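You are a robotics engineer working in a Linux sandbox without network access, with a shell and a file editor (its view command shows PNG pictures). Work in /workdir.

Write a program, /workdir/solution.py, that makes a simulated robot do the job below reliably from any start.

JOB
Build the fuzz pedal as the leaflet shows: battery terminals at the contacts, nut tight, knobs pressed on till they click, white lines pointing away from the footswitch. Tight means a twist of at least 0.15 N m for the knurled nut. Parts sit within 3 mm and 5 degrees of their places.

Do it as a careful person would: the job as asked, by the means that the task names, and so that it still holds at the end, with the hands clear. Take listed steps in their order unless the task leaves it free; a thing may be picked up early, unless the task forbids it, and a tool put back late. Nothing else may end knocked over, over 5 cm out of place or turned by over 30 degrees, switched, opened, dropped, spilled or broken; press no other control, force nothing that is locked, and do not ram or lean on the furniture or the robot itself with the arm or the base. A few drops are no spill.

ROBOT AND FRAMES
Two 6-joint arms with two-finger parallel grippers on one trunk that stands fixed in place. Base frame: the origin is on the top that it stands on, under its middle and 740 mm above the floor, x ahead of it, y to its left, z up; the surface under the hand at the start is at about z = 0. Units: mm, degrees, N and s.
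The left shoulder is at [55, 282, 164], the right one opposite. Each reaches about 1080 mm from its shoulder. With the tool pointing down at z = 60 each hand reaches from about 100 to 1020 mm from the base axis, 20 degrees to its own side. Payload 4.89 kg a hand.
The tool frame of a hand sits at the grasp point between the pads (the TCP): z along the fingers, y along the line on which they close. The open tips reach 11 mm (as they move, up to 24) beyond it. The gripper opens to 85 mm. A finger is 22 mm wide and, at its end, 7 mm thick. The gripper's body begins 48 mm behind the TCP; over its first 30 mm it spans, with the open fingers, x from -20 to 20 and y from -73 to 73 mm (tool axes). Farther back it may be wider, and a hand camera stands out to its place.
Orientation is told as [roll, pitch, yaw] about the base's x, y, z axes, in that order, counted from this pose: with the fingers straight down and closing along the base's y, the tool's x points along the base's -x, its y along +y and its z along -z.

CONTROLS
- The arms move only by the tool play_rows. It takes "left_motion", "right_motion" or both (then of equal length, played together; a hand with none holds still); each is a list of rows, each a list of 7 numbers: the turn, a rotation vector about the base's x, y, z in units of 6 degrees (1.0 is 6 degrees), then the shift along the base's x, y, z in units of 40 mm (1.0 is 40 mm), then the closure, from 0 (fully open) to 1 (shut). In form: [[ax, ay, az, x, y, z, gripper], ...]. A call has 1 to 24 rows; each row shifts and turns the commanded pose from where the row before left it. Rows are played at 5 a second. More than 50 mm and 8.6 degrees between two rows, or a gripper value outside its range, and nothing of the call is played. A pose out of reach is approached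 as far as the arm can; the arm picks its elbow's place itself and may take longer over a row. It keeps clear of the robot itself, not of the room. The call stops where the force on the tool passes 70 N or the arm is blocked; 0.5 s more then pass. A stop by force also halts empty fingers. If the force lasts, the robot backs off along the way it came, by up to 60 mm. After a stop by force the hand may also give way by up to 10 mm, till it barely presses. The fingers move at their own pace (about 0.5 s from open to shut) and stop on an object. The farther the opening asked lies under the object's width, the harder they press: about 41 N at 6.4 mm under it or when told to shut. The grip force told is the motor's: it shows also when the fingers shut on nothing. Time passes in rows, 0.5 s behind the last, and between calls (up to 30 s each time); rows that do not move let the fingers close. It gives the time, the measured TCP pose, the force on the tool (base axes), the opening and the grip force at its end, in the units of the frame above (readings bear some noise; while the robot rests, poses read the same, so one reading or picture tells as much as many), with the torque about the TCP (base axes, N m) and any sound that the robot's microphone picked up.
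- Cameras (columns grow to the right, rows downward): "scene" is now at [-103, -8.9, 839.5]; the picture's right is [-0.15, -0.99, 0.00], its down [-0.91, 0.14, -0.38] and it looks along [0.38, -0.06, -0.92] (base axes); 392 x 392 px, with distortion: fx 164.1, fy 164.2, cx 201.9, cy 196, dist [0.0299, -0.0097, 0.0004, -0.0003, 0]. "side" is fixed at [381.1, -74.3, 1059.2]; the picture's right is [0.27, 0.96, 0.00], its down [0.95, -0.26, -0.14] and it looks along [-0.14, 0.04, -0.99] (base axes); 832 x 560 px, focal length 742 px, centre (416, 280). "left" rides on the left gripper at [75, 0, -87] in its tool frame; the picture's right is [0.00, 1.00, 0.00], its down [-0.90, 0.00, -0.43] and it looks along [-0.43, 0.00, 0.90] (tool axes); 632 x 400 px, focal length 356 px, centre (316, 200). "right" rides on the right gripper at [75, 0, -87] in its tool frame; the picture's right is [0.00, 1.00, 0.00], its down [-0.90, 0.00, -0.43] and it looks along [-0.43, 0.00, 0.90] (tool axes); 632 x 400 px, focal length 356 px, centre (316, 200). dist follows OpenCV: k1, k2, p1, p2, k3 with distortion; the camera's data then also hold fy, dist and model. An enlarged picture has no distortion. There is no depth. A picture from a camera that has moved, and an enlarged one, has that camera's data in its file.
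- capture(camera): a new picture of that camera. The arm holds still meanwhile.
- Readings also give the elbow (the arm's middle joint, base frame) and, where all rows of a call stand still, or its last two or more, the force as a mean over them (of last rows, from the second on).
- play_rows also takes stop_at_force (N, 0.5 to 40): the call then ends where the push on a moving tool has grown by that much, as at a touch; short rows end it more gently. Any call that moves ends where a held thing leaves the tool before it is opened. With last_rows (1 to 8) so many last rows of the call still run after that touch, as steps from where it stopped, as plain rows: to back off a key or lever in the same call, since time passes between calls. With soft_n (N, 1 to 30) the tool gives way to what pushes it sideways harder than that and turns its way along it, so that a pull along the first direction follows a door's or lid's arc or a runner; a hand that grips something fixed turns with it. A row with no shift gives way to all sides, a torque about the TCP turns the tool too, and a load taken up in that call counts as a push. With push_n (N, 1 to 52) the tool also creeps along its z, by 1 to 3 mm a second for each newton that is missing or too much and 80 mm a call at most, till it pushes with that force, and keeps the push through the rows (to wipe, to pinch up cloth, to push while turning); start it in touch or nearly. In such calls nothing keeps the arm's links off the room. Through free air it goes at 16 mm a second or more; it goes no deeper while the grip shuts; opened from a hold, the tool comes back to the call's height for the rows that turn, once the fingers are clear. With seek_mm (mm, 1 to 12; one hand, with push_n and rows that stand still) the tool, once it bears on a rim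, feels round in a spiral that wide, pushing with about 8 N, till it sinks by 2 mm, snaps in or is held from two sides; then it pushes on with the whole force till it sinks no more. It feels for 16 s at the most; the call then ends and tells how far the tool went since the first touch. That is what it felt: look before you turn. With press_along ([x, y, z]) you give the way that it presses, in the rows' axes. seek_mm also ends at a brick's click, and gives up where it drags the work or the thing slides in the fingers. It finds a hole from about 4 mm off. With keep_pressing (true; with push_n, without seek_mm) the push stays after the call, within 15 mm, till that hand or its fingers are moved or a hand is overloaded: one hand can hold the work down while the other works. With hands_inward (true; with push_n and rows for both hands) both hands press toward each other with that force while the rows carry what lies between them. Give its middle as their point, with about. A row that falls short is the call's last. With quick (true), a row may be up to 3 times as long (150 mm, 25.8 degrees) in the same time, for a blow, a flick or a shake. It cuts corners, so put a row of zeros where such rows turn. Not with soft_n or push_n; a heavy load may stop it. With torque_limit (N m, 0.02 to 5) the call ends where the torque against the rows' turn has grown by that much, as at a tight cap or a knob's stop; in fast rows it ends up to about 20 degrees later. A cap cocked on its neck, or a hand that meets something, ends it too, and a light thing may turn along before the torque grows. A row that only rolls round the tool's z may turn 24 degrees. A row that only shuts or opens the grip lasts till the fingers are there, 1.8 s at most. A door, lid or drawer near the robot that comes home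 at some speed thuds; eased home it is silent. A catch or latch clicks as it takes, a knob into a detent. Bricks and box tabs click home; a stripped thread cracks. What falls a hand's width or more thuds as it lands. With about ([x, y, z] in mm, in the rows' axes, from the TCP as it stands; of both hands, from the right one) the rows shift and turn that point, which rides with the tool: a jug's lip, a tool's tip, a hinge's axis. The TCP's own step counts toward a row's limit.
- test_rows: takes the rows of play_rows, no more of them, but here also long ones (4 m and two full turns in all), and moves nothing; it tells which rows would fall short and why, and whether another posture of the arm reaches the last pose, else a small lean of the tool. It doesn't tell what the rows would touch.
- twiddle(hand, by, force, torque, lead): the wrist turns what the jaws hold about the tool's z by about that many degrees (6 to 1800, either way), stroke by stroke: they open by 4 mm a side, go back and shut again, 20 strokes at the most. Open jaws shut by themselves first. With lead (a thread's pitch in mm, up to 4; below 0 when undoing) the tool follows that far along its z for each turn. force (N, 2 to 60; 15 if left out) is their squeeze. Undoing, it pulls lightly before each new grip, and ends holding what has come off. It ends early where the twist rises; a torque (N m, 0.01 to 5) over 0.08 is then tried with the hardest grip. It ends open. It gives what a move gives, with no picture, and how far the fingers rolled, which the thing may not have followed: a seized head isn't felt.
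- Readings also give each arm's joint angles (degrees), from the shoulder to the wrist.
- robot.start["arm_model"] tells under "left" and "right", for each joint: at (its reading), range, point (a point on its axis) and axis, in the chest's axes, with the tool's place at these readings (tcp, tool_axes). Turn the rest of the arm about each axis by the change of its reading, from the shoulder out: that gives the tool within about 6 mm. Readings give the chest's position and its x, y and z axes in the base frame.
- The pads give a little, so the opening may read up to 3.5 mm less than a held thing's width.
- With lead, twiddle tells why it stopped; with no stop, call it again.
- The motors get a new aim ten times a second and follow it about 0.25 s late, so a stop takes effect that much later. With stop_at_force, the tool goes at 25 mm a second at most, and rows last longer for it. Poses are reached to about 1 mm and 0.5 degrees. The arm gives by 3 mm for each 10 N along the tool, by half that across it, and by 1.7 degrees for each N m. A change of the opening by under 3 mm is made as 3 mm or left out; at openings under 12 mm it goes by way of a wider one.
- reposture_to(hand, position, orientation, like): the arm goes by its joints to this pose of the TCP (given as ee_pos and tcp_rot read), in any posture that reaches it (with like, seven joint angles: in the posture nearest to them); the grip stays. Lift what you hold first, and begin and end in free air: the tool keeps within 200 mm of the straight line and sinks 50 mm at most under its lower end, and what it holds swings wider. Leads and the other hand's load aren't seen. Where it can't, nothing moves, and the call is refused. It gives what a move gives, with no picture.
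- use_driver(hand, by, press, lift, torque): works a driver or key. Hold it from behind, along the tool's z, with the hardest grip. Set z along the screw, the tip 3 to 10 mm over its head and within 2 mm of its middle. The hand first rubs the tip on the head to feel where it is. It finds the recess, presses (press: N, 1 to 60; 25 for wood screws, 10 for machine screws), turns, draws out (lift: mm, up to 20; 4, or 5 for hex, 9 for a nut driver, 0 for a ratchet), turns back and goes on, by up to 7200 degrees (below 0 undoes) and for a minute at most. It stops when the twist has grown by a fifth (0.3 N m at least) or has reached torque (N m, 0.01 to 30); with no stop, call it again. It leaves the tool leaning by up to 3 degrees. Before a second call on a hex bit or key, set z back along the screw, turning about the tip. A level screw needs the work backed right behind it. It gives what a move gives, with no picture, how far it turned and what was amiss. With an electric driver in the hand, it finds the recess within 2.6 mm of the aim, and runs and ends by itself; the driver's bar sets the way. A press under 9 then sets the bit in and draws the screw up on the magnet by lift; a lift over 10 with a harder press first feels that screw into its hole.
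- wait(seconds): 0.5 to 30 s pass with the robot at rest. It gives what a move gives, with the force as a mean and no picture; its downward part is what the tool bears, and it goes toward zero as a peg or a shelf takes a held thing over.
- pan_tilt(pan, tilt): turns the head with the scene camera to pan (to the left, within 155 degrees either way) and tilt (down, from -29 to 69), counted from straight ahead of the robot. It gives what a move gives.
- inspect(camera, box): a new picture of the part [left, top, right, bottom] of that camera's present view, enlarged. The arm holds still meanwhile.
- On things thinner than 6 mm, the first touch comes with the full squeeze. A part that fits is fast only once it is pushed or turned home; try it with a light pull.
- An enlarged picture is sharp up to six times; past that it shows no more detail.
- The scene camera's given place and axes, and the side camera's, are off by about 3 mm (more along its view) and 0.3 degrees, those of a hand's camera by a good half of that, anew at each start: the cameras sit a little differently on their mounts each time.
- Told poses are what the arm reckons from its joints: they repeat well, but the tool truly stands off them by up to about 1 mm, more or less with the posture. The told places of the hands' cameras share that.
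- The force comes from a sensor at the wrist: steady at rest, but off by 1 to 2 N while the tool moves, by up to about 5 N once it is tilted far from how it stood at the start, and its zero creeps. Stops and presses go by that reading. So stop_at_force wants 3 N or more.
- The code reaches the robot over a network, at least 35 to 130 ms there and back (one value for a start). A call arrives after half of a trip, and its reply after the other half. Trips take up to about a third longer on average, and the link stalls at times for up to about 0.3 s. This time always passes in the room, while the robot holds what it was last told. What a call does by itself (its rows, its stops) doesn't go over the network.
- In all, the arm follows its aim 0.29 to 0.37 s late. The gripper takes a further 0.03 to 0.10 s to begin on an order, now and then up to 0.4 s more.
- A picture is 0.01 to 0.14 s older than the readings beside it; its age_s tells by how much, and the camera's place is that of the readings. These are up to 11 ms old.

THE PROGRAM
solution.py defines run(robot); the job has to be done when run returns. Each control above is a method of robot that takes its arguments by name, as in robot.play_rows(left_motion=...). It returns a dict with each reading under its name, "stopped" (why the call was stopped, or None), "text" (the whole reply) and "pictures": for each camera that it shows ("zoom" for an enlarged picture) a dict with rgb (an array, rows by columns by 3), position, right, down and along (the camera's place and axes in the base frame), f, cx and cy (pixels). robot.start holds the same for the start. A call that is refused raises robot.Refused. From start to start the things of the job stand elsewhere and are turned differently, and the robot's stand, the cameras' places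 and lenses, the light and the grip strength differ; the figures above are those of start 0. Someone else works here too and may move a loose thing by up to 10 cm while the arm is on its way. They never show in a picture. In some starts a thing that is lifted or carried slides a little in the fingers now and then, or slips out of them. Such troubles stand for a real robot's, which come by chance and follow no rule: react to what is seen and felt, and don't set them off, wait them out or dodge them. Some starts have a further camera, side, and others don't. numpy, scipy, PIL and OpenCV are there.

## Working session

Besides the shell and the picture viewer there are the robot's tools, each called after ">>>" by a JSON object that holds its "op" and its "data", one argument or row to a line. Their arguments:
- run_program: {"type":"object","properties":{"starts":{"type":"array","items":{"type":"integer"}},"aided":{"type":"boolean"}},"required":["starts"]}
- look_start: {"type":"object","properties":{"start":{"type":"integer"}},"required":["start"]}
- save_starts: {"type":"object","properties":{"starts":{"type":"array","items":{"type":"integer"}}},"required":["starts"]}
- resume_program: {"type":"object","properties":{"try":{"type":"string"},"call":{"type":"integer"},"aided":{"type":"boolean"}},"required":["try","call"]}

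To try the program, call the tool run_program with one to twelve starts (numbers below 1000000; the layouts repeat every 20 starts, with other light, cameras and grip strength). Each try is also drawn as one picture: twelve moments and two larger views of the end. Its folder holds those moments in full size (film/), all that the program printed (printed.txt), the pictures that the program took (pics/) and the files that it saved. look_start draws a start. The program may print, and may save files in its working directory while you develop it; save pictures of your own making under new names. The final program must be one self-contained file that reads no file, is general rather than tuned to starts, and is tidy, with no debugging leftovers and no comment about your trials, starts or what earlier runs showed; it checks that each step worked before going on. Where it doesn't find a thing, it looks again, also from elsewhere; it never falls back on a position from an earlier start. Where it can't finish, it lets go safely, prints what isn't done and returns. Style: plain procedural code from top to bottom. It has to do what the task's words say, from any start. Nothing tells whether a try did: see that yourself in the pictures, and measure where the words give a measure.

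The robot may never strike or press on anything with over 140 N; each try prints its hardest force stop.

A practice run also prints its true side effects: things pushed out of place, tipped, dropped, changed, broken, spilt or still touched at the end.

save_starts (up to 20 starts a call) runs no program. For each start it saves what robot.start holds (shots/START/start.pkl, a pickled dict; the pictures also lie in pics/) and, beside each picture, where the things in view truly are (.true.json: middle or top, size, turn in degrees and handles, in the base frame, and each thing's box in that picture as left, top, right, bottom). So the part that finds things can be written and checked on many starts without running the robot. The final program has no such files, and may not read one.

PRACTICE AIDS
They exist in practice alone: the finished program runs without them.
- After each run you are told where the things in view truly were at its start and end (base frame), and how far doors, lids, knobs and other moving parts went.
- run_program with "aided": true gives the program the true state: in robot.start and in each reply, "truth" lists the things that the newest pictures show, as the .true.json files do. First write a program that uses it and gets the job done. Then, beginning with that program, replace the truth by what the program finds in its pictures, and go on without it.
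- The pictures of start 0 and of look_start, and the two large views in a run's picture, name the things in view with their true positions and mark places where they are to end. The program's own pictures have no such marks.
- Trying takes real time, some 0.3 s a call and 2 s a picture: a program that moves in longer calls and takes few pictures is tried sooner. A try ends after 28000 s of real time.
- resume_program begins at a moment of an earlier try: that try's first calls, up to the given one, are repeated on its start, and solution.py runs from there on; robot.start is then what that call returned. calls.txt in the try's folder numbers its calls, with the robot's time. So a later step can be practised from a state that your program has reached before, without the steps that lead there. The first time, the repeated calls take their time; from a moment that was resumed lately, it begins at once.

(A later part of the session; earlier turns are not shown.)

>>> {"op": "run_program", "data": {
  "starts": [49,50,51,52,53,54,55,56,57,58,59,68],
  "aided": true
}}

```text
start 49: the program ran to its end; ended at 595 s after 473 calls; force stops 0; side effects: none; picture: runs/031_start49/film.png
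truly, at the start (base frame, mm): pedal chassis middle [149.0, -253.0, 29.0], turned -88.0 degrees; block battery middle [275.0, 245.0, 9.0], turned 103.0 degrees; circuit board middle [160.0, -130.0, 15.0], turned 16.0 degrees; pedal shell middle [320.0, 27.0, 16.0], turned -170.0 degrees; knurled nut middle [513.0, 234.0, 5.0], turned -105.0 degrees; pointer knob middle [276.0, -85.0, 8.0], turned -110.0 degrees; pointer knob middle [312.0, -206.0, 8.0], turned 15.0 degrees; pointer knob middle [414.0, -95.0, 8.0], turned 84.0 degrees; pedal leaflet middle [578.0, -19.0, 133.0], turned -97.0 degrees; board rest middle [303.0, 145.0, 8.0], turned -90.0 degrees
truly, at the end (base frame, mm): pedal chassis middle [151.0, -253.0, 29.0], turned -86.0 degrees; block battery middle [172.0, -252.0, 15.0], turned -86.0 degrees; circuit board middle [172.0, -251.0, 40.0], turned -86.0 degrees; pedal shell middle [151.0, -253.0, 22.0], turned -87.0 degrees; knurled nut middle [113.0, -255.0, 43.0], turned 156.0 degrees; pointer knob middle [188.0, -235.0, 50.0], turned -86.0 degrees; pointer knob middle [159.0, -252.0, 50.0], turned -86.0 degrees; pointer knob middle [190.0, -265.0, 50.0], turned -87.0 degrees; pedal leaflet middle [578.0, -19.0, 133.0], turned -97.0 degrees; board rest middle [303.0, 145.0, 8.0], turned -90.0 degrees
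The pedal is built.
nut past placed 20
calls 473 clock 595 cpu 37 real 600

start 50: the program ran to its end; ended at 519 s after 439 calls; force stops 0; side effects: none; picture: runs/031_start50/film.png
truly, at the start (base frame, mm): pedal chassis middle [232.0, -97.0, 29.0], turned -32.0 degrees; block battery middle [342.0, 112.0, 9.0], turned 143.0 degrees; circuit board middle [293.0, 143.0, 15.0], turned -166.0 degrees; pedal shell middle [69.0, -206.0, 16.0], turned 55.0 degrees; knurled nut middle [463.0, 78.0, 5.0], turned -19.0 degrees; pointer knob middle [382.0, -356.0, 8.0], turned -40.0 degrees; pointer knob middle [331.0, -293.0, 8.0], turned 50.0 degrees; pointer knob middle [379.0, -129.0, 8.0], turned 54.0 degrees; pedal leaflet middle [583.0, -195.0, 133.0], turned -91.0 degrees; pickup cover middle [378.0, 370.0, 10.0], turned -87.0 degrees; steel pole middle [293.0, 310.0, 17.0], turned -90.0 degrees; board rest middle [303.0, 45.0, 8.0], turned -90.0 degrees; steel pole middle [293.0, 340.0, 17.0], turned -90.0 degrees; steel pole middle [293.0, 370.0, 17.0], turned -90.0 degrees; steel pole middle [253.0, 310.0, 17.0], turned -90.0 degrees; pickup leaflet middle [626.0, 560.0, 133.0], turned -90.0 degrees
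truly, at the end (base frame, mm): pedal chassis middle [233.0, -97.0, 29.0], turned -31.0 degrees; block battery middle [243.0, -79.0, 15.0], turned -31.0 degrees; circuit board middle [243.0, -79.0, 40.0], turned -31.0 degrees; pedal shell middle [233.0, -98.0, 22.0], turned -31.0 degrees; knurled nut middle [213.0, -130.0, 43.0], turned -71.0 degrees; pointer knob middle [265.0, -72.0, 50.0], turned -32.0 degrees; pointer knob middle [239.0, -57.0, 50.0], turned -31.0 degrees; pointer knob middle [237.0, -90.0, 50.0], turned -31.0 degrees; board rest middle [303.0, 45.0, 8.0], turned -90.0 degrees; pedal leaflet middle [583.0, -195.0, 133.0], turned -91.0 degrees
The pedal is built.
nut past placed 21
calls 439 clock 519 cpu 33 real 545

start 51: the program ran to its end; ended at 495 s after 400 calls; force stops 0; side effects: none; picture: runs/031_start51/film.png
truly, at the start (base frame, mm): pedal chassis middle [197.0, 38.0, 29.0], turned 16.0 degrees; block battery middle [51.0, 213.0, 9.0], turned -162.0 degrees; circuit board middle [411.0, 146.0, 15.0], turned 25.0 degrees; pedal shell middle [402.0, 28.0, 16.0], turned -5.0 degrees; knurled nut middle [422.0, 243.0, 5.0], turned -66.0 degrees; pointer knob middle [320.0, -133.0, 8.0], turned 1.0 degrees; pointer knob middle [289.0, -90.0, 8.0], turned -162.0 degrees; pointer knob middle [280.0, -21.0, 8.0], turned 173.0 degrees; pedal leaflet middle [581.0, 88.0, 133.0], turned -85.0 degrees; pickup cover middle [378.0, 470.0, 10.0], turned -87.0 degrees; steel pole middle [293.0, 410.0, 17.0], turned -90.0 degrees; steel pole middle [293.0, 440.0, 17.0], turned -90.0 degrees; steel pole middle [293.0, 470.0, 17.0], turned -90.0 degrees; pickup leaflet middle [627.0, 660.0, 133.0], turned -90.0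 degrees; steel pole middle [293.0, 500.0, 17.0], turned -90.0 degrees; steel pole middle [293.0, 530.0, 17.0], turned -90.0 degrees
truly, at the end (base frame, mm): pedal chassis middle [198.0, 40.0, 29.0], turned 15.0 degrees; block battery middle [193.0, 59.0, 15.0], turned 16.0 degrees; circuit board middle [193.0, 60.0, 40.0], turned 15.0 degrees; pedal shell middle [198.0, 39.0, 22.0], turned 15.0 degrees; knurled nut middle [208.0, 3.0, 43.0], turned -73.0 degrees; pointer knob middle [203.0, 80.0, 50.0], turned 17.0 degrees; pointer knob middle [174.0, 72.0, 50.0], turned 16.0 degrees; pointer knob middle [196.0, 47.0, 50.0], turned 15.0 degrees; pedal leaflet middle [581.0, 88.0, 133.0], turned -85.0 degrees; board rest middle [303.0, 145.0, 8.0], turned -90.0 degrees
The pedal is built.
nut past placed 22
calls 400 clock 495 cpu 29 real 507

start 52: the program ran to its end; ended at 566 s after 474 calls; force stops 1, the hardest at 70 N; side effects: none; picture: runs/031_start52/film.png
truly, at the start (base frame, mm): pedal chassis middle [441.0, 14.0, 29.0], turned 58.0 degrees; block battery middle [256.0, 276.0, 9.0], turned 11.0 degrees; circuit board middle [307.0, -158.0, 26.0], turned 97.0 degrees; pedal shell middle [182.0, -25.0, 16.0], turned 32.0 degrees; knurled nut middle [310.0, 276.0, 5.0], turned -124.0 degrees; pointer knob middle [178.0, -178.0, 8.0], turned 157.0 degrees; pointer knob middle [487.0, -207.0, 8.0], turned 156.0 degrees; pedal leaflet middle [627.0, 82.0, 133.0], turned -88.0 degrees; board rest middle [303.0, 145.0, 8.0], turned -90.0 degrees; pickup cover middle [378.0, 470.0, 10.0], turned -87.0 degrees; steel pole middle [293.0, 410.0, 17.0], turned -90.0 degrees; steel pole middle [293.0, 440.0, 17.0],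 turned -90.0 degrees; steel pole middle [253.0, 410.0, 17.0], turned -90.0 degrees; steel pole middle [293.0, 470.0, 17.0], turned -90.0 degrees; steel pole middle [253.0, 440.0, 17.0], turned -90.0 degrees; steel pole middle [293.0, 500.0, 17.0], turned -90.0 degrees
truly, at the end (base frame, mm): pedal chassis middle [442.0, 15.0, 29.0], turned 58.0 degrees; block battery middle [424.0, 26.0, 15.0], turned -122.0 degrees; circuit board middle [425.0, 26.0, 40.0], turned 58.0 degrees; pedal shell middle [443.0, 15.0, 22.0], turned 58.0 degrees; knurled nut middle [474.0, -5.0, 43.0], turned -88.0 degrees; pointer knob middle [402.0, 23.0, 50.0], turned 54.0 degrees; pointer knob middle [418.0, 48.0, 50.0], turned 58.0 degrees; pointer knob middle [436.0, 19.0, 50.0], turned 57.0 degrees; board rest middle [303.0, 145.0, 8.0], turned -90.0 degrees; pedal leaflet middle [627.0, 82.0, 133.0], turned -88.0 degrees
The pedal is built.
nut past placed 21
calls 474 clock 566 cpu 37 real 609

start 53: the program ran to its end; ended at 597 s after 457 calls; force stops 0; side effects: none; picture: runs/031_start53/film.png
truly, at the start (base frame, mm): pedal chassis middle [228.0, 43.0, 29.0], turned 64.0 degrees; block battery middle [117.0, 175.0, 9.0], turned -124.0 degrees; circuit board middle [294.0, 326.0, 15.0], turned -178.0 degrees; pedal shell middle [119.0, -103.0, 16.0], turned -71.0 degrees; knurled nut middle [271.0, 220.0, 5.0], turned -8.0 degrees; pointer knob middle [226.0, -124.0, 8.0], turned 126.0 degrees; pointer knob middle [183.0, -177.0, 8.0], turned -87.0 degrees; pointer knob middle [130.0, -224.0, 8.0], turned 59.0 degrees; pedal leaflet middle [533.0, 27.0, 133.0], turned -91.0 degrees; pickup cover middle [278.0, 470.0, 10.0],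 turned -87.0 degrees; steel pole middle [193.0, 410.0, 17.0], turned -90.0 degrees; pickup leaflet middle [527.0, 660.0, 133.0], turned -90.0 degrees; steel pole middle [193.0, 440.0, 17.0], turned -90.0 degrees; steel pole middle [193.0, 470.0, 17.0], turned -90.0 degrees; steel pole middle [193.0, 500.0, 17.0], turned -90.0 degrees; steel pole middle [153.0, 410.0, 17.0], turned -90.0 degrees
truly, at the end (base frame, mm): pedal chassis middle [232.0, 41.0, 29.0], turned 64.0 degrees; block battery middle [214.0, 50.0, 15.0], turned 64.0 degrees; circuit board middle [214.0, 51.0, 40.0], turned 64.0 degrees; pedal shell middle [233.0, 42.0, 22.0], turned 64.0 degrees; knurled nut middle [267.0, 25.0, 43.0], turned 35.0 degrees; pointer knob middle [226.0, 45.0, 50.0], turned 62.0 degrees; pointer knob middle [192.0, 45.0, 50.0], turned 63.0 degrees; pointer knob middle [205.0, 72.0, 50.0], turned 63.0 degrees; pedal leaflet middle [533.0, 27.0, 133.0], turned -91.0 degrees; board rest middle [203.0, 145.0, 8.0], turned -90.0 degrees
The pedal is built.
nut past placed 21
calls 457 clock 596 cpu 37 real 612

start 54: the program ran to its end; ended at 543 s after 432 calls; force stops 0; side effects: none; picture: runs/031_start54/film.png
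truly, at the start (base frame, mm): pedal chassis middle [348.0, -74.0, 29.0], turned 178.0 degrees; block battery middle [294.0, 185.0, 9.0], turned 136.0 degrees; circuit board middle [252.0, -17.0, 22.0], turned 29.0 degrees; pedal shell middle [429.0, -289.0, 16.0], turned 91.0 degrees; knurled nut middle [318.0, 85.0, 5.0], turned -150.0 degrees; pointer knob middle [105.0, -54.0, 8.0], turned -28.0 degrees; pointer knob middle [260.0, -101.0, 8.0], turned 37.0 degrees; pointer knob middle [385.0, -192.0, 8.0], turned -87.0 degrees; pedal leaflet middle [533.0, 34.0, 133.0], turned -94.0 degrees; pickup cover middle [328.0, 420.0, 10.0], turned -87.0 degrees; steel pole middle [243.0, 360.0, 17.0], turned -90.0 degrees; steel pole middle [243.0, 390.0, 17.0], turned -90.0 degrees; steel pole middle [243.0, 420.0, 17.0], turned -90.0 degrees; steel pole middle [203.0, 360.0, 17.0], turned -90.0 degrees; board rest middle [210.0, 41.0, 8.0], turned -100.0 degrees; steel pole middle [203.0, 390.0, 17.0], turned -90.0 degrees
truly, at the end (base frame, mm): pedal chassis middle [350.0, -73.0, 29.0], turned 177.0 degrees; block battery middle [349.0, -93.0, 15.0], turned 176.0 degrees; circuit board middle [349.0, -93.0, 40.0], turned 177.0 degrees; pedal shell middle [350.0, -73.0, 22.0], turned 177.0 degrees; knurled nut middle [352.0, -35.0, 43.0], turned 6.0 degrees; pointer knob middle [333.0, -109.0, 50.0], turned 175.0 degrees; pointer knob middle [350.0, -80.0, 50.0], turned 177.0 degrees; pointer knob middle [363.0, -111.0, 50.0], turned 175.0 degrees; pedal leaflet middle [533.0, 34.0, 133.0], turned -94.0 degrees; board rest middle [210.0, 41.0, 8.0], turned -100.0 degrees
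The pedal is built.
nut past placed 22
calls 432 clock 543 cpu 36 real 561

start 55: the program ran to its end; ended at 517 s after 417 calls; force stops 0; side effects: none; picture: runs/031_start55/film.png
truly, at the start (base frame, mm): pedal chassis middle [157.0, -196.0, 29.0], turned 2.0 degrees; block battery middle [225.0, 276.0, 9.0], turned -169.0 degrees; circuit board middle [316.0, 171.0, 15.0], turned -13.0 degrees; pedal shell middle [343.0, -160.0, 16.0], turned 108.0 degrees; knurled nut middle [293.0, 22.0, 5.0], turned -170.0 degrees; pointer knob middle [233.0, -174.0, 8.0], turned 170.0 degrees; pointer knob middle [219.0, -218.0, 8.0], turned -109.0 degrees; pointer knob middle [272.0, -312.0, 8.0], turned 9.0 degrees; pedal leaflet middle [549.0, -23.0, 133.0], turned -97.0 degrees
truly, at the end (base frame, mm): pedal chassis middle [157.0, -197.0, 29.0], turned 1.0 degrees; block battery middle [157.0, -177.0, 15.0], turned 1.0 degrees; circuit board middle [157.0, -176.0, 40.0], turned 1.0 degrees; pedal shell middle [157.0, -198.0, 22.0], turned 1.0 degrees; knurled nut middle [158.0, -235.0, 43.0], turned 172.0 degrees; pointer knob middle [142.0, -160.0, 50.0], turned -1.0 degrees; pointer knob middle [157.0, -189.0, 50.0], turned 1.0 degrees; pointer knob middle [172.0, -159.0, 50.0], turned 0.0 degrees; pedal leaflet middle [549.0, -23.0, 133.0], turned -97.0 degrees; board rest middle [253.0, 95.0, 8.0], turned -90.0 degrees
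The pedal is built.
nut past placed 20
calls 417 clock 517 cpu 31 real 538

start 56: the program ran to its end; ended at 373 s after 310 calls; force stops 0; side effects: none; picture: runs/031_start56/film.png
truly, at the start (base frame, mm): pedal chassis middle [132.0, -28.0, 29.0], turned -25.0 degrees; block battery middle [247.0, 274.0, 9.0], turned -62.0 degrees; circuit board middle [163.0, 157.0, 15.0], turned 117.0 degrees; pedal shell middle [337.0, -276.0, 16.0], turned -157.0 degrees; knurled nut middle [435.0, 88.0, 5.0], turned -9.0 degrees; pointer knob middle [322.0, -50.0, 8.0], turned 49.0 degrees; pointer knob middle [216.0, -154.0, 8.0], turned 52.0 degrees; pointer knob middle [471.0, -270.0, 8.0], turned -57.0 degrees; pedal leaflet middle [629.0, 4.0, 133.0], turned -89.0 degrees; pickup cover middle [378.0, 420.0, 10.0], turned -87.0 degrees; pickup leaflet middle [627.0, 610.0, 133.0], turned -90.0 degrees
truly, at the end (base frame, mm): pedal chassis middle [132.0, -28.0, 29.0], turned -25.0 degrees; block battery middle [141.0, -9.0, 15.0], turned -25.0 degrees; circuit board middle [141.0, -9.0, 40.0], turned -25.0 degrees; pedal shell middle [240.0, -60.0, 16.0], turned -24.0 degrees; knurled nut middle [435.0, 88.0, 5.0], turned -9.0 degrees; pointer knob middle [322.0, -50.0, 8.0], turned 49.0 degrees; pointer knob middle [216.0, -154.0, 8.0], turned 52.0 degrees; pointer knob middle [471.0, -270.0, 8.0], turned -57.0 degrees; board rest middle [303.0, 95.0, 8.0], turned -90.0 degrees; pedal leaflet middle [629.0, 4.0, 133.0], turned -89.0 degrees
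Not done: shell, nut, knob, knob, knob.
None
calls 310 clock 373 cpu 21 real 380

start 57: the program ran to its end; ended at 100 s after 148 calls; force stops 0; side effects: none; picture: runs/031_start57/film.png
truly, at the start (base frame, mm): pedal chassis middle [142.0, -110.0, 29.0], turned -4.0 degrees; block battery middle [105.0, 94.0, 9.0], turned -39.0 degrees; circuit board middle [428.0, 136.0, 15.0], turned -165.0 degrees; pedal shell middle [224.0, -363.0, 16.0], turned 12.0 degrees; knurled nut middle [425.0, 214.0, 5.0], turned 95.0 degrees; pointer knob middle [276.0, -18.0, 8.0], turned 51.0 degrees; pointer knob middle [312.0, -144.0, 8.0], turned -55.0 degrees; pointer knob middle [420.0, -113.0, 8.0], turned -75.0 degrees; pedal leaflet middle [586.0, -94.0, 133.0], turned -88.0 degrees; pickup cover middle [378.0, 370.0, 10.0], turned -87.0 degrees; steel pole middle [293.0, 310.0, 17.0], turned -90.0 degrees; steel pole middle [293.0, 340.0, 17.0], turned -90.0 degrees; board rest middle [303.0, 45.0, 8.0], turned -90.0 degrees; steel pole middle [293.0, 370.0, 17.0], turned -90.0 degrees; steel pole middle [253.0, 310.0, 17.0], turned -90.0 degrees; steel pole middle [253.0, 340.0, 17.0], turned -90.0 degrees
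truly, at the end (base frame, mm): pedal chassis middle [142.0, -110.0, 29.0], turned -4.0 degrees; block battery middle [82.0, 122.0, 13.0], turned -115.0 degrees; circuit board middle [428.0, 136.0, 15.0], turned -165.0 degrees; pedal shell middle [224.0, -363.0, 16.0], turned 12.0 degrees; knurled nut middle [425.0, 214.0, 5.0], turned 95.0 degrees; pointer knob middle [276.0, -18.0, 8.0], turned 51.0 degrees; pointer knob middle [312.0, -144.0, 8.0], turned -55.0 degrees; pointer knob middle [420.0, -113.0, 8.0], turned -75.0 degrees; board rest middle [303.0, 45.0, 8.0], turned -90.0 degrees; pedal leaflet middle [586.0, -94.0, 133.0], turned -88.0 degrees
Not done: battery, board, shell, nut, knob, knob, knob.
None
calls 148 clock 100 cpu 15 real 132

start 58: the program ran to its end; ended at 521 s after 430 calls; force stops 0; side effects: none; picture: runs/031_start58/film.png
truly, at the start (base frame, mm): pedal chassis middle [333.0, 55.0, 29.0], turned 72.0 degrees; block battery middle [295.0, 225.0, 9.0], turned 148.0 degrees; circuit board middle [364.0, -97.0, 15.0], turned 175.0 degrees; pedal shell middle [136.0, 77.0, 16.0], turned -118.0 degrees; knurled nut middle [403.0, 260.0, 5.0], turned -45.0 degrees; pointer knob middle [269.0, -145.0, 8.0], turned 17.0 degrees; pointer knob middle [269.0, -50.0, 8.0], turned 62.0 degrees; pointer knob middle [414.0, -36.0, 8.0], turned 98.0 degrees; pedal leaflet middle [614.0, 111.0, 133.0], turned -87.0 degrees; board rest middle [303.0, 145.0, 8.0], turned -90.0 degrees; pickup cover middle [378.0, 470.0, 10.0], turned -87.0 degrees; steel pole middle [293.0, 410.0, 17.0], turned -90.0 degrees; steel pole middle [293.0, 440.0, 17.0], turned -90.0 degrees; steel pole middle [253.0, 410.0, 17.0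], turned -90.0 degrees; steel pole middle [293.0, 470.0, 17.0], turned -90.0 degrees; steel pole middle [253.0, 440.0, 17.0], turned -90.0 degrees
truly, at the end (base frame, mm): pedal chassis middle [337.0, 54.0, 29.0], turned 71.0 degrees; block battery middle [317.0, 61.0, 15.0], turned 70.0 degrees; circuit board middle [317.0, 61.0, 40.0], turned 71.0 degrees; pedal shell middle [337.0, 54.0, 22.0], turned 71.0 degrees; knurled nut middle [372.0, 42.0, 43.0], turned 4.0 degrees; pointer knob middle [306.0, 81.0, 50.0], turned 68.0 degrees; pointer knob middle [329.0, 57.0, 50.0], turned 69.0 degrees; pointer knob middle [296.0, 53.0, 50.0], turned 71.0 degrees; board rest middle [303.0, 145.0, 8.0], turned -90.0 degrees; pedal leaflet middle [614.0, 111.0, 133.0], turned -87.0 degrees
The pedal is built.
nut past placed 22
calls 430 clock 521 cpu 34 real 538

start 59: the program ran to its end; ended at 510 s after 394 calls; force stops 0; side effects: none; picture: runs/031_start59/film.png
truly, at the start (base frame, mm): pedal chassis middle [176.0, 137.0, 29.0], turned 72.0 degrees; block battery middle [216.0, -7.0, 9.0], turned 97.0 degrees; circuit board middle [264.0, -151.0, 15.0], turned -88.0 degrees; pedal shell middle [244.0, -403.0, 16.0], turned -160.0 degrees; knurled nut middle [339.0, 84.0, 5.0], turned 107.0 degrees; pointer knob middle [134.0, -172.0, 8.0], turned -24.0 degrees; pointer knob middle [329.0, -210.0, 8.0], turned -83.0 degrees; pointer knob middle [308.0, -58.0, 8.0], turned 94.0 degrees; pedal leaflet middle [508.0, -152.0, 133.0], turned -87.0 degrees; pickup leaflet middle [577.0, 560.0, 133.0], turned -90.0 degrees; pickup cover middle [328.0, 370.0, 10.0], turned -87.0 degrees
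truly, at the end (base frame, mm): pedal chassis middle [178.0, 138.0, 29.0], turned 71.0 degrees; block battery middle [159.0, 145.0, 15.0], turned 71.0 degrees; circuit board middle [158.0, 145.0, 40.0], turned 71.0 degrees; pedal shell middle [178.0, 139.0, 22.0], turned 71.0 degrees; knurled nut middle [214.0, 126.0, 43.0], turned 158.0 degrees; pointer knob middle [137.0, 136.0, 50.0], turned 71.0 degrees; pointer knob middle [147.0, 164.0, 50.0], turned 73.0 degrees; pointer knob middle [171.0, 140.0, 50.0], turned 70.0 degrees; pedal leaflet middle [508.0, -152.0, 133.0], turned -87.0 degrees; board rest middle [253.0, 45.0, 8.0], turned -90.0 degrees
The pedal is built.
nut past placed 20
calls 394 clock 510 cpu 30 real 551

start 68: the program ran to its end; ended at 531 s after 426 calls; force stops 0; side effects: none; picture: runs/031_start68/film.png
truly, at the start (base frame, mm): pedal chassis middle [257.0, -87.0, 29.0], turned 57.0 degrees; block battery middle [251.0, 149.0, 9.0], turned -17.0 degrees; circuit board middle [103.0, 93.0, 15.0], turned -163.0 degrees; pedal shell middle [6.0, -125.0, 16.0], turned -120.0 degrees; knurled nut middle [326.0, 1.0, 5.0], turned 97.0 degrees; pointer knob middle [195.0, -185.0, 8.0], turned 64.0 degrees; pointer knob middle [110.0, -108.0, 8.0], turned 174.0 degrees; pointer knob middle [252.0, -198.0, 8.0], turned 23.0 degrees; pedal leaflet middle [514.0, -32.0, 133.0], turned -94.0 degrees; pickup cover middle [278.0, 370.0, 10.0], turned -87.0 degrees
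truly, at the end (base frame, mm): pedal chassis middle [259.0, -88.0, 29.0], turned 56.0 degrees; block battery middle [242.0, -77.0, 15.0], turned 56.0 degrees; circuit board middle [241.0, -77.0, 40.0], turned 56.0 degrees; pedal shell middle [259.0, -88.0, 22.0], turned 56.0 degrees; knurled nut middle [290.0, -109.0, 43.0], turned 133.0 degrees; pointer knob middle [219.0, -80.0, 50.0], turned 56.0 degrees; pointer knob middle [236.0, -55.0, 50.0], turned 55.0 degrees; pointer knob middle [252.0, -84.0, 50.0], turned 56.0 degrees; pedal leaflet middle [514.0, -32.0, 133.0], turned -94.0 degrees; board rest middle [203.0, 45.0, 8.0], turned -90.0 degrees
The pedal is built.
nut past placed 20
calls 426 clock 531 cpu 33 real 556
```

```bash
cd /workdir && awk '/install board/{exit} /lie battery|install battery/{f=1} f' runs/031_start52/trace.txt | grep -vE "whole|lie (nut|knob|chas|board|shell)" | cut -c1-170; grep -n "passed\|70 N" runs/031_start52/trace.txt | cut -c1-200
```

```text
15  lie battery 0.13 (298.6 290.3 -0.0|-129.4 t0.0) v003 err [43.6 13.5 -0.3] -140.4 tt0
23  lie battery 0.67 (255.7 273.8 -0.0|9.2 t0.0) v009 err [-0.5 -1.  -0.3] -1.8 tt0
36 > install battery (0.0 19.0 5.6|0.0 t0.0) t=25
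44  > level_lens right (421.4 27.0 32.7|147.5 t0.0) t=36
47   exam chassis share 0.75 score 0.79 (440.2 13.6 -0.0|57.7 t0.0) n786  moved 2.6 0.3  v015 err [-0.8 -0.4 -0. ] -0.3 tt0
48   exam chassis share 0.84 score 0.81 (440.3 13.6 0.0|57.9 t0.0) n787  moved 0.1 0.1  v016 err [-0.7 -0.4  0. ] -0.1 tt0
48  > pick_up right battery (0.0 1.8 27.1|90.0 t0.0) 26.5 46.5 t=41
52   exam battery share 0.97 score 0.83 (256.3 275.0 -0.0|10.6 t0.0) n197  moved 1.3 1.4  v017 err [ 0.   0.2 -0.3] -0.4 tt0
54   . r 4 stop=6 (256.0 276.3 56.5|100.7 t0.1) F [-0.2, 0.2, 0.2] Tz -0.02 w 46.0 0.1  
55   . r 10 stop=6 (256.2 276.4 27.1|100.7 t0.1) F [0.0, -0.2, 0.5] Tz 0.04 w 46.0 0.1  
56   exam battery share 0.92 score 0.75 (256.2 274.8 -0.0|10.6 t0.0) n197  moved 0.2 0.1  v018 err [-0.   0.  -0.3] -0.4 tt0
58   exam battery share 0.87 score 0.82 (256.4 275.1 -0.0|10.9 t0.0) n144  moved 0.3 0.4  v019 err [ 0.1  0.3 -0.3] -0.1 tt0
59  > put_on right (0.0 19.0 5.6|0.0 t0.0) t=54
61   . r 10 (441.1 60.6 135.7|147.4 t0.2) F [-0.6, 0.0, -0.2] Tz -0.02 w 0.0 34.7 STOP stopped in row 10 (right hand): the held thing left the tool heard: thud
61   < travel right (440.6 60.7 135.0|147.5 t0.1) = False
64   exam chassis share 0.82 score 0.78 (440.3 13.7 -0.0|57.6 t0.0) n682  moved 0.2 0.1  v020 err [-0.7 -0.3 -0. ] -0.4 tt0
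64   < check_hold right = False
64  < put_on = False
64  > put_aside right t=59
66  > sits right battery (0.0 19.0 5.6|0.0 t0.0) 4 t=61
69   exam chassis share 0.66 score 0.61 (440.1 13.8 -0.0|57.7 t0.0) n862  moved 0.2 0.1  v021 err [-0.9 -0.2 -0. ] -0.3 tt0
70   exam battery share 0.50 score 0.24 (426.7 21.7 2.4|57.6 t1.2) n156  moved 4.7 1.2 FAIL v022 err [ -73.3 -106.4    2.1] 113.6 tt180
70  < sits = False
70  > survey right t=63
74   lie battery 0.14 (297.5 266.5 -0.0|-46.8 t0.0) v024 err [-200.6  138.3   -0.3] 9.2 tt180
75   lie battery 0.89 (501.6 129.6 -0.0|124.2 t0.0) v025 err [ 1.6 -0.1 -0.3] -179.8 tt180
98  > level_lens right (422.5 24.9 32.7|-32.3 t0.0) t=82
98  > pick_up right battery (0.0 1.8 27.1|-90.0 t0.0) 26.5 46.5 t=82
102   exam battery share 0.99 score 0.92 (500.8 130.0 -0.0|124.2 t0.0) n180  moved 0.9 0.1  v039 err [ 0.8  0.3 -0.3] -179.8 tt180
104   . r 3 stop=6 (499.3 129.2 56.3|34.5 t0.3) F [-0.3, 0.1, 0.3] Tz 0.02 w 46.0 0.0  
105   . r 10 stop=6 (499.1 128.8 26.9|34.1 t0.1) F [-0.4, 0.5, 0.2] Tz 0.0 w 46.0 0.0  
106   exam battery share 0.91 score 0.81 (500.9 129.7 -0.0|124.1 t0.0) n180  moved 0.3 0.2  v040 err [ 0.9  0.  -0.3] -179.9 tt180
108   exam battery share 0.96 score 0.89 (500.7 129.9 0.0|124.6 t0.0) n125  moved 0.3 0.5  v041 err [ 0.7  0.2 -0.2] -179.4 tt180
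109  > put_on right (0.0 19.0 5.6|0.0 t0.0) t=95
112   exam chassis share 0.86 score 0.88 (441.0 13.4 -0.0|57.7 t0.0) n715  moved 1.0 0.0  v042 err [-0.  -0.6 -0. ] -0.3 tt0
113   exam battery share 0.97 score 0.78 (441.7 -33.6 106.9|57.7 t0.7) n126 held moved 0.3 0.5  v043 err [ 0.6  0.  -0.4] 179.7 tt180
116   exam battery share 0.99 score 0.67 (425.3 23.9 25.3|57.6 t0.5) n126 held moved 0.2 0.5  v044 err [ 0.2 -0.4 -0. ] -179.4 tt180
117   exam chassis share 0.84 score 0.88 (440.9 13.6 -0.0|57.6 t0.0) n402  moved 0.2 0.0  v045 err [-0.1 -0.4 -0. ] -0.4 tt0
119   . r 12 stop=4 (423.8 24.9 33.1|-32.8 t0.1) F [-0.3, 0.3, 0.8] Tz 0.03 w 26.4 42.8 STOP stopped in row 12 (right hand): the force on the tool change 
120   . r 6 push=10 (423.9 25.0 33.0|-32.7 t0.1) F [-2.4, -1.2, 11.1] Tz 0.08 w 26.4 43.0  
124  > sits right battery (0.0 19.0 5.6|0.0 t0.0) 4 t=110
127   exam chassis share 0.82 score 0.89 (441.4 13.4 -0.0|57.6 t0.0) n834  moved 0.5 0.1  v046 err [ 0.4 -0.6 -0. ] -0.4 tt0
128   exam battery share 0.99 score 0.82 (426.1 23.9 5.7|57.6 t1.1) n177  moved 0.8 1.1  v047 err [ 0.9 -0.4 -0.6] -179.4 tt180
150:300    . r 6 (474.5 -5.2 71.9|61.9 t0.7) F [0.2, 0.8, 1.9] Tz 0.02 w 14.0 0.0 STOP stopped in row 6 (right hand): the force on the tool passed  
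```

```bash
cd /workdir && awk '/install shell/{f=1} f' runs/031_start56/trace.txt | cut -c1-150 | head -60
```

```text
115 > install shell (0.0 0.0 5.6|0.0 t0.0) t=119
115  > shift_part shell -24.485350854529386 t=119
115   > pick_up right shell (0.0 0.0 31.0|90.0 t0.0) 58 78 t=119
120    exam shell share 0.85 score 0.94 (337.4 -276.2 -0.0|-156.8 t0.0) n332  moved 2.6 0.2  v039 err [ 0.4 -0.2  0.5] 0.2 tt0
122    . r 4 stop=6 (336.9 -275.0 61.6|-66.8 t0.2) F [-0.3, 0.5, 0.3] Tz 0.04 w 78.3 0.1  
123    . r 11 stop=6 (337.3 -274.8 31.4|-66.8 t0.2) F [-0.1, 0.7, 0.0] Tz 0.0 w 78.3 0.0  
124    exam shell share 0.89 score 0.90 (337.3 -276.2 -0.0|-157.0 t0.0) n266  moved 0.1 0.2  v040 err [ 0.3 -0.2  0.5] 0.0 tt0
126    exam shell share 0.92 score 0.88 (337.6 -276.0 -0.0|-156.9 t0.0) n250  moved 0.3 0.1  v041 err [ 0.6 -0.   0.5] 0.1 tt0
127   > put_down right (390.0 0.0 0.0|-24.5 t0.0) t=141
130    . r 12 stop=4 (390.1 -1.7 31.5|65.5 t0.1) F [-0.4, -0.1, 1.4] Tz 0.06 w 58.0 24.0 STOP stopped in row 12 (right hand): the force on the tool ch
132   > put_aside right t=151
132  > shift_part shell -24.485350854529386 t=151
132   > pick_up right shell (0.0 0.0 31.0|90.0 t0.0) 58 78 t=151
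136    exam shell share 0.79 score 0.94 (390.7 -0.2 0.0|-24.6 t0.0) n332  moved 0.3 0.0  v042 err [ 0.7 -0.2  0.5] 0.4 tt0
138    . r 3 stop=6 (390.4 0.0 61.1|65.5 t0.1) F [-0.3, 0.1, 0.2] Tz 0.02 w 78.3 0.1  
139    . r 11 stop=6 (390.9 0.0 31.7|65.5 t0.1) F [0.0, 0.2, 0.4] Tz 0.04 w 78.3 0.1  
140    exam shell share 0.86 score 0.90 (390.7 -0.4 -0.0|-24.6 t0.0) n266  moved 0.1 0.1  v043 err [ 0.7 -0.4  0.5] 0.4 tt0
142    exam shell share 0.83 score 0.90 (390.7 -0.5 -0.0|-24.6 t0.0) n249  moved 0.1 0.1  v044 err [0.7 0.5 0.5] 0.4 tt0
143   > put_down right (240.0 -60.0 0.0|-24.5 t0.0) t=163
146    . r 12 stop=4 (240.0 -59.4 31.9|65.5 t0.1) F [-0.3, 0.4, -0.1] Tz 0.06 w 58.0 23.5 STOP stopped in row 11 (right hand): the force on the tool c
148   > put_aside right t=171
148  > shift_part shell -24.485350854529386 t=171
148   > pick_up right shell (0.0 0.0 31.0|90.0 t0.0) 58 78 t=171
152    exam shell share 0.77 score 0.94 (240.1 -60.0 0.0|-24.5 t0.0) n332  moved 0.3 0.1  v045 err [1.1 0.  0.5] 0.5 tt0
154    . r 3 stop=6 (239.9 -60.1 61.0|65.5 t0.1) F [-0.4, 0.1, 0.1] Tz 0.02 w 78.3 0.1  
155    . r 10 stop=6 (240.2 -59.7 30.7|65.5 t0.1) F [-0.1, 0.1, -0.2] Tz 0.03 w 78.3 0.0  
156    exam shell share 0.86 score 0.90 (240.0 -59.8 -0.0|-24.5 t0.0) n266  moved 0.2 0.1  v046 err [1.  0.2 0.5] 0.5 tt0
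158    exam shell share 0.83 score 0.90 (240.0 -59.9 -0.0|-24.5 t0.0) n248  moved 0.1 0.0  v047 err [1.  0.1 0.5] -0.5 tt0
159   > put_down right (390.0 0.0 0.0|-24.5 t0.0) t=183
162    . r 12 stop=4 (390.5 0.1 31.0|65.5 t0.0) F [-0.2, 0.3, 0.2] Tz 0.05 w 58.0 23.7 STOP stopped in row 11 (right hand): the force on the tool chan
164   > put_aside right t=191
164  > shift_part shell -24.485350854529386 t=191
164   > pick_up right shell (0.0 0.0 31.0|90.0 t0.0) 58 78 t=191
168    exam shell share 0.82 score 0.94 (390.6 0.1 0.0|-24.5 t0.0) n332  moved 0.2 0.0  v048 err [0.6 0.1 0.5] 0.5 tt0
170    . r 3 stop=6 (390.9 -0.2 60.6|65.5 t0.0) F [-0.1, 0.1, 0.1] Tz 0.01 w 78.3 0.1  
171    . r 10 stop=6 (391.2 0.0 30.7|65.5 t0.0) F [-0.6, 0.4, 0.3] Tz 0.05 w 78.3 0.1  
172    exam shell share 0.80 score 0.91 (390.4 -0.4 -0.0|-24.5 t0.0) n266  moved 0.5 0.0  v049 err [ 0.4 -0.4  0.5] 0.5 tt0
174    exam shell share 0.84 score 0.90 (390.9 -0.7 -0.0|-24.5 t0.0) n248  moved 0.5 0.0  v050 err [0.9 0.3 0.5] -0.5 tt0
175   > put_down right (240.0 -60.0 0.0|-24.5 t0.0) t=203
178    . r 12 stop=4 (240.5 -58.8 31.1|65.5 t0.1) F [-0.5, 0.2, 0.9] Tz 0.01 w 58.0 23.3 STOP stopped in row 12 (right hand): the force on the tool ch
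180   > put_aside right t=210
180  > shift_part shell -24.485350854529386 t=210
180   > pick_up right shell (0.0 0.0 31.0|90.0 t0.0) 58 78 t=210
184    exam shell share 0.74 score 0.94 (240.6 -59.5 0.0|-24.4 t0.0) n332  moved 0.3 0.0  v051 err [0.6 0.5 0.5] 0.6 tt0
186    . r 4 stop=6 (240.4 -59.2 60.7|65.5 t0.1) F [-0.4, 0.1, 0.7] Tz 0.04 w 78.3 0.0  
187    . r 10 stop=6 (240.9 -59.0 31.0|65.5 t0.1) F [-0.1, 0.4, 0.0] Tz 0.01 w 78.3 0.1  
188    exam shell share 0.85 score 0.91 (240.5 -59.5 -0.0|-24.5 t0.0) n266  moved 0.0 0.1  v052 err [0.5 0.5 0.5] 0.5 tt0
190    exam shell share 0.83 score 0.90 (240.5 -59.7 -0.0|-24.6 t0.0) n248  moved 0.3 0.1  v053 err [0.5 0.3 0.5] 0.4 tt0
191   > put_down right (390.0 0.0 0.0|-24.5 t0.0) t=223
194    . r 12 stop=4 (390.0 1.2 30.9|65.4 t0.1) F [0.2, -0.3, 0.4] Tz 0.01 w 58.0 24.0 STOP stopped in row 12 (right hand): the force on the tool chan
196   > put_aside right t=231
196  > shift_part shell -24.485350854529386 t=231
196   > pick_up right shell (0.0 0.0 31.0|90.0 t0.0) 58 78 t=231
200    exam shell share 0.79 score 0.94 (389.7 0.6 0.0|-24.6 t0.0) n332  moved 0.1 0.0  v054 err [0.7 0.6 0.5] 0.4 tt0
202    . r 4 stop=6 (390.1 0.5 60.4|65.4 t0.1) F [-0.2, 0.7, 0.6] Tz 0.03 w 78.3 0.1  
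203    . r 10 stop=6 (390.3 0.7 30.6|65.4 t0.1) F [-0.4, 0.3, 0.0] Tz 0.04 w 78.3 0.1  
204    exam shell share 0.85 score 0.90 (390.0 0.6 -0.0|-24.6 t0.0) n266  moved 0.3 0.0  v055 err [1.  0.6 0.5] 0.4 tt0
206    exam shell share 0.84 score 0.90 (390.2 0.4 -0.0|-24.6 t0.0) n248  moved 0.3 0.0  v056 err [1.2 0.4 0.5] 0.4 tt0
207   > put_down right (240.0 -60.0 0.0|-24.5 t0.0) t=242
210    . r 12 stop=4 (240.5 -59.1 30.8|65.4 t0.2) F [0.0, 0.6, 0.5] Tz 0.03 w 58.0 23.8 STOP stopped in row 12 (right hand): the force on the tool cha
```

```bash
cd /workdir && awk '/install battery/{f=1} f' runs/031_start57/trace.txt | grep -vE "whole|lie (nut|knob|chas|board|shell)" | cut -c1-170 | head -30
```

```text
37 > install battery (0.0 19.0 5.6|0.0 t0.0) t=25
37  > level_lens left (143.8 -88.2 32.7|-94.3 t0.0) t=25
40   exam chassis share 0.87 score 0.87 (142.0 -110.9 -0.0|-4.2 t0.0) n769  moved 2.0 0.1  v016 err [-0.  -0.9 -0. ] -0.2 tt0
41   exam chassis share 0.90 score 0.87 (141.8 -110.9 -0.7|-4.2 t0.0) n770  moved 0.7 0.0  v017 err [-0.2 -0.9 -0.7] -0.2 tt0
41  > pick_up left battery (0.0 1.8 27.1|-90.0 t0.0) 26.5 46.5 t=29
45   exam battery share 1.00 score 0.92 (103.5 91.9 -0.0|-39.4 t0.0) n179  moved 3.1 0.4  v018 err [-0.7 -1.1 -0.3] -0.4 tt0
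47   . l 4 stop=6 (104.8 93.6 56.7|-129.5 t0.1) F [1.1, -0.2, 0.1] Tz 0.01 w 46.5 0.2  
48   . l 10 stop=6 (104.8 93.6 26.7|-129.5 t0.1) F [0.9, -0.3, 0.3] Tz 0.01 w 46.5 0.0  
49   exam battery share 0.98 score 0.79 (103.6 92.5 -0.0|-39.3 t0.0) n181  moved 0.6 0.1  v019 err [-0.7 -0.5 -0.3] -0.3 tt0
51   exam battery share 0.98 score 0.91 (103.8 92.1 0.0|-40.1 t0.0) n127  moved 0.5 0.8  v020 err [-0.4  0.  -0.2] -0.1 tt0
52  > put_on left (0.0 19.0 5.6|0.0 t0.0) t=41
54   . l 9 (118.0 54.0 109.9|-123.2 t0.2) F [0.2, 0.2, -0.2] Tz 0.0 w 0.0 35.4 STOP stopped in row 4 (left hand): the held thing left the tool;  
54   < travel left (180.3 -138.4 135.0|-93.6 t0.1) = False
57   exam chassis share 0.85 score 0.83 (141.9 -110.5 -0.0|-4.2 t0.0) n708  moved 0.4 0.0  v021 err [-0.1 -0.5 -0. ] -0.2 tt0
57   < check_hold left = False
57  < put_on = False
57  > put_aside left t=45
59  > sits left battery (0.0 19.0 5.6|0.0 t0.0) 4 t=48
62   exam chassis share 0.79 score 0.72 (142.0 -110.8 -0.0|-4.2 t0.0) n831  moved 0.3 0.0  v022 err [ 0.  -0.8 -0. ] -0.2 tt0
63   exam battery share 0.55 score 0.15 (142.9 -92.2 4.4|-4.2 t1.1) n172  moved 1.3 1.1 FAIL v023 err [  61.1 -212.8    0.2] 110.8 tt90
63  < sits = False
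63  > survey left t=50
77   lie battery 0.29 (80.5 127.8 0.0|-14.9 t0.0) v031 err [-1.2  7.  -4.2] 100.1 tt90
83   lie battery 0.19 (426.3 232.2 -0.0|-160.0 t0.0) v035 err [344.7 109.   -4.3] -45.0 tt90
88   lie battery 0.33 (72.2 122.6 0.0|-22.3 t0.0) v038 err [-9.3  1.8 -4.2] 92.7 tt90
91  > survey left t=66
96   lie battery 0.20 (443.2 219.7 0.0|97.8 t0.0) v042 err [359.9  97.6  -4.2] -147.2 tt90
104   lie battery 0.48 (86.0 120.2 0.0|-20.9 t0.0) v048 err [ 4.5 -0.6 -4.2] 94.1 tt90
111   lie battery 0.31 (81.6 127.9 0.0|-15.1 t0.0) v051 err [-0.1  7.1 -4.2] 99.9 tt90
112   lie battery 0.26 (197.7 -426.4 -0.0|-76.7 t0.0) v052 err [ 116.9 -548.1   -4.3] 38.3 tt90
```

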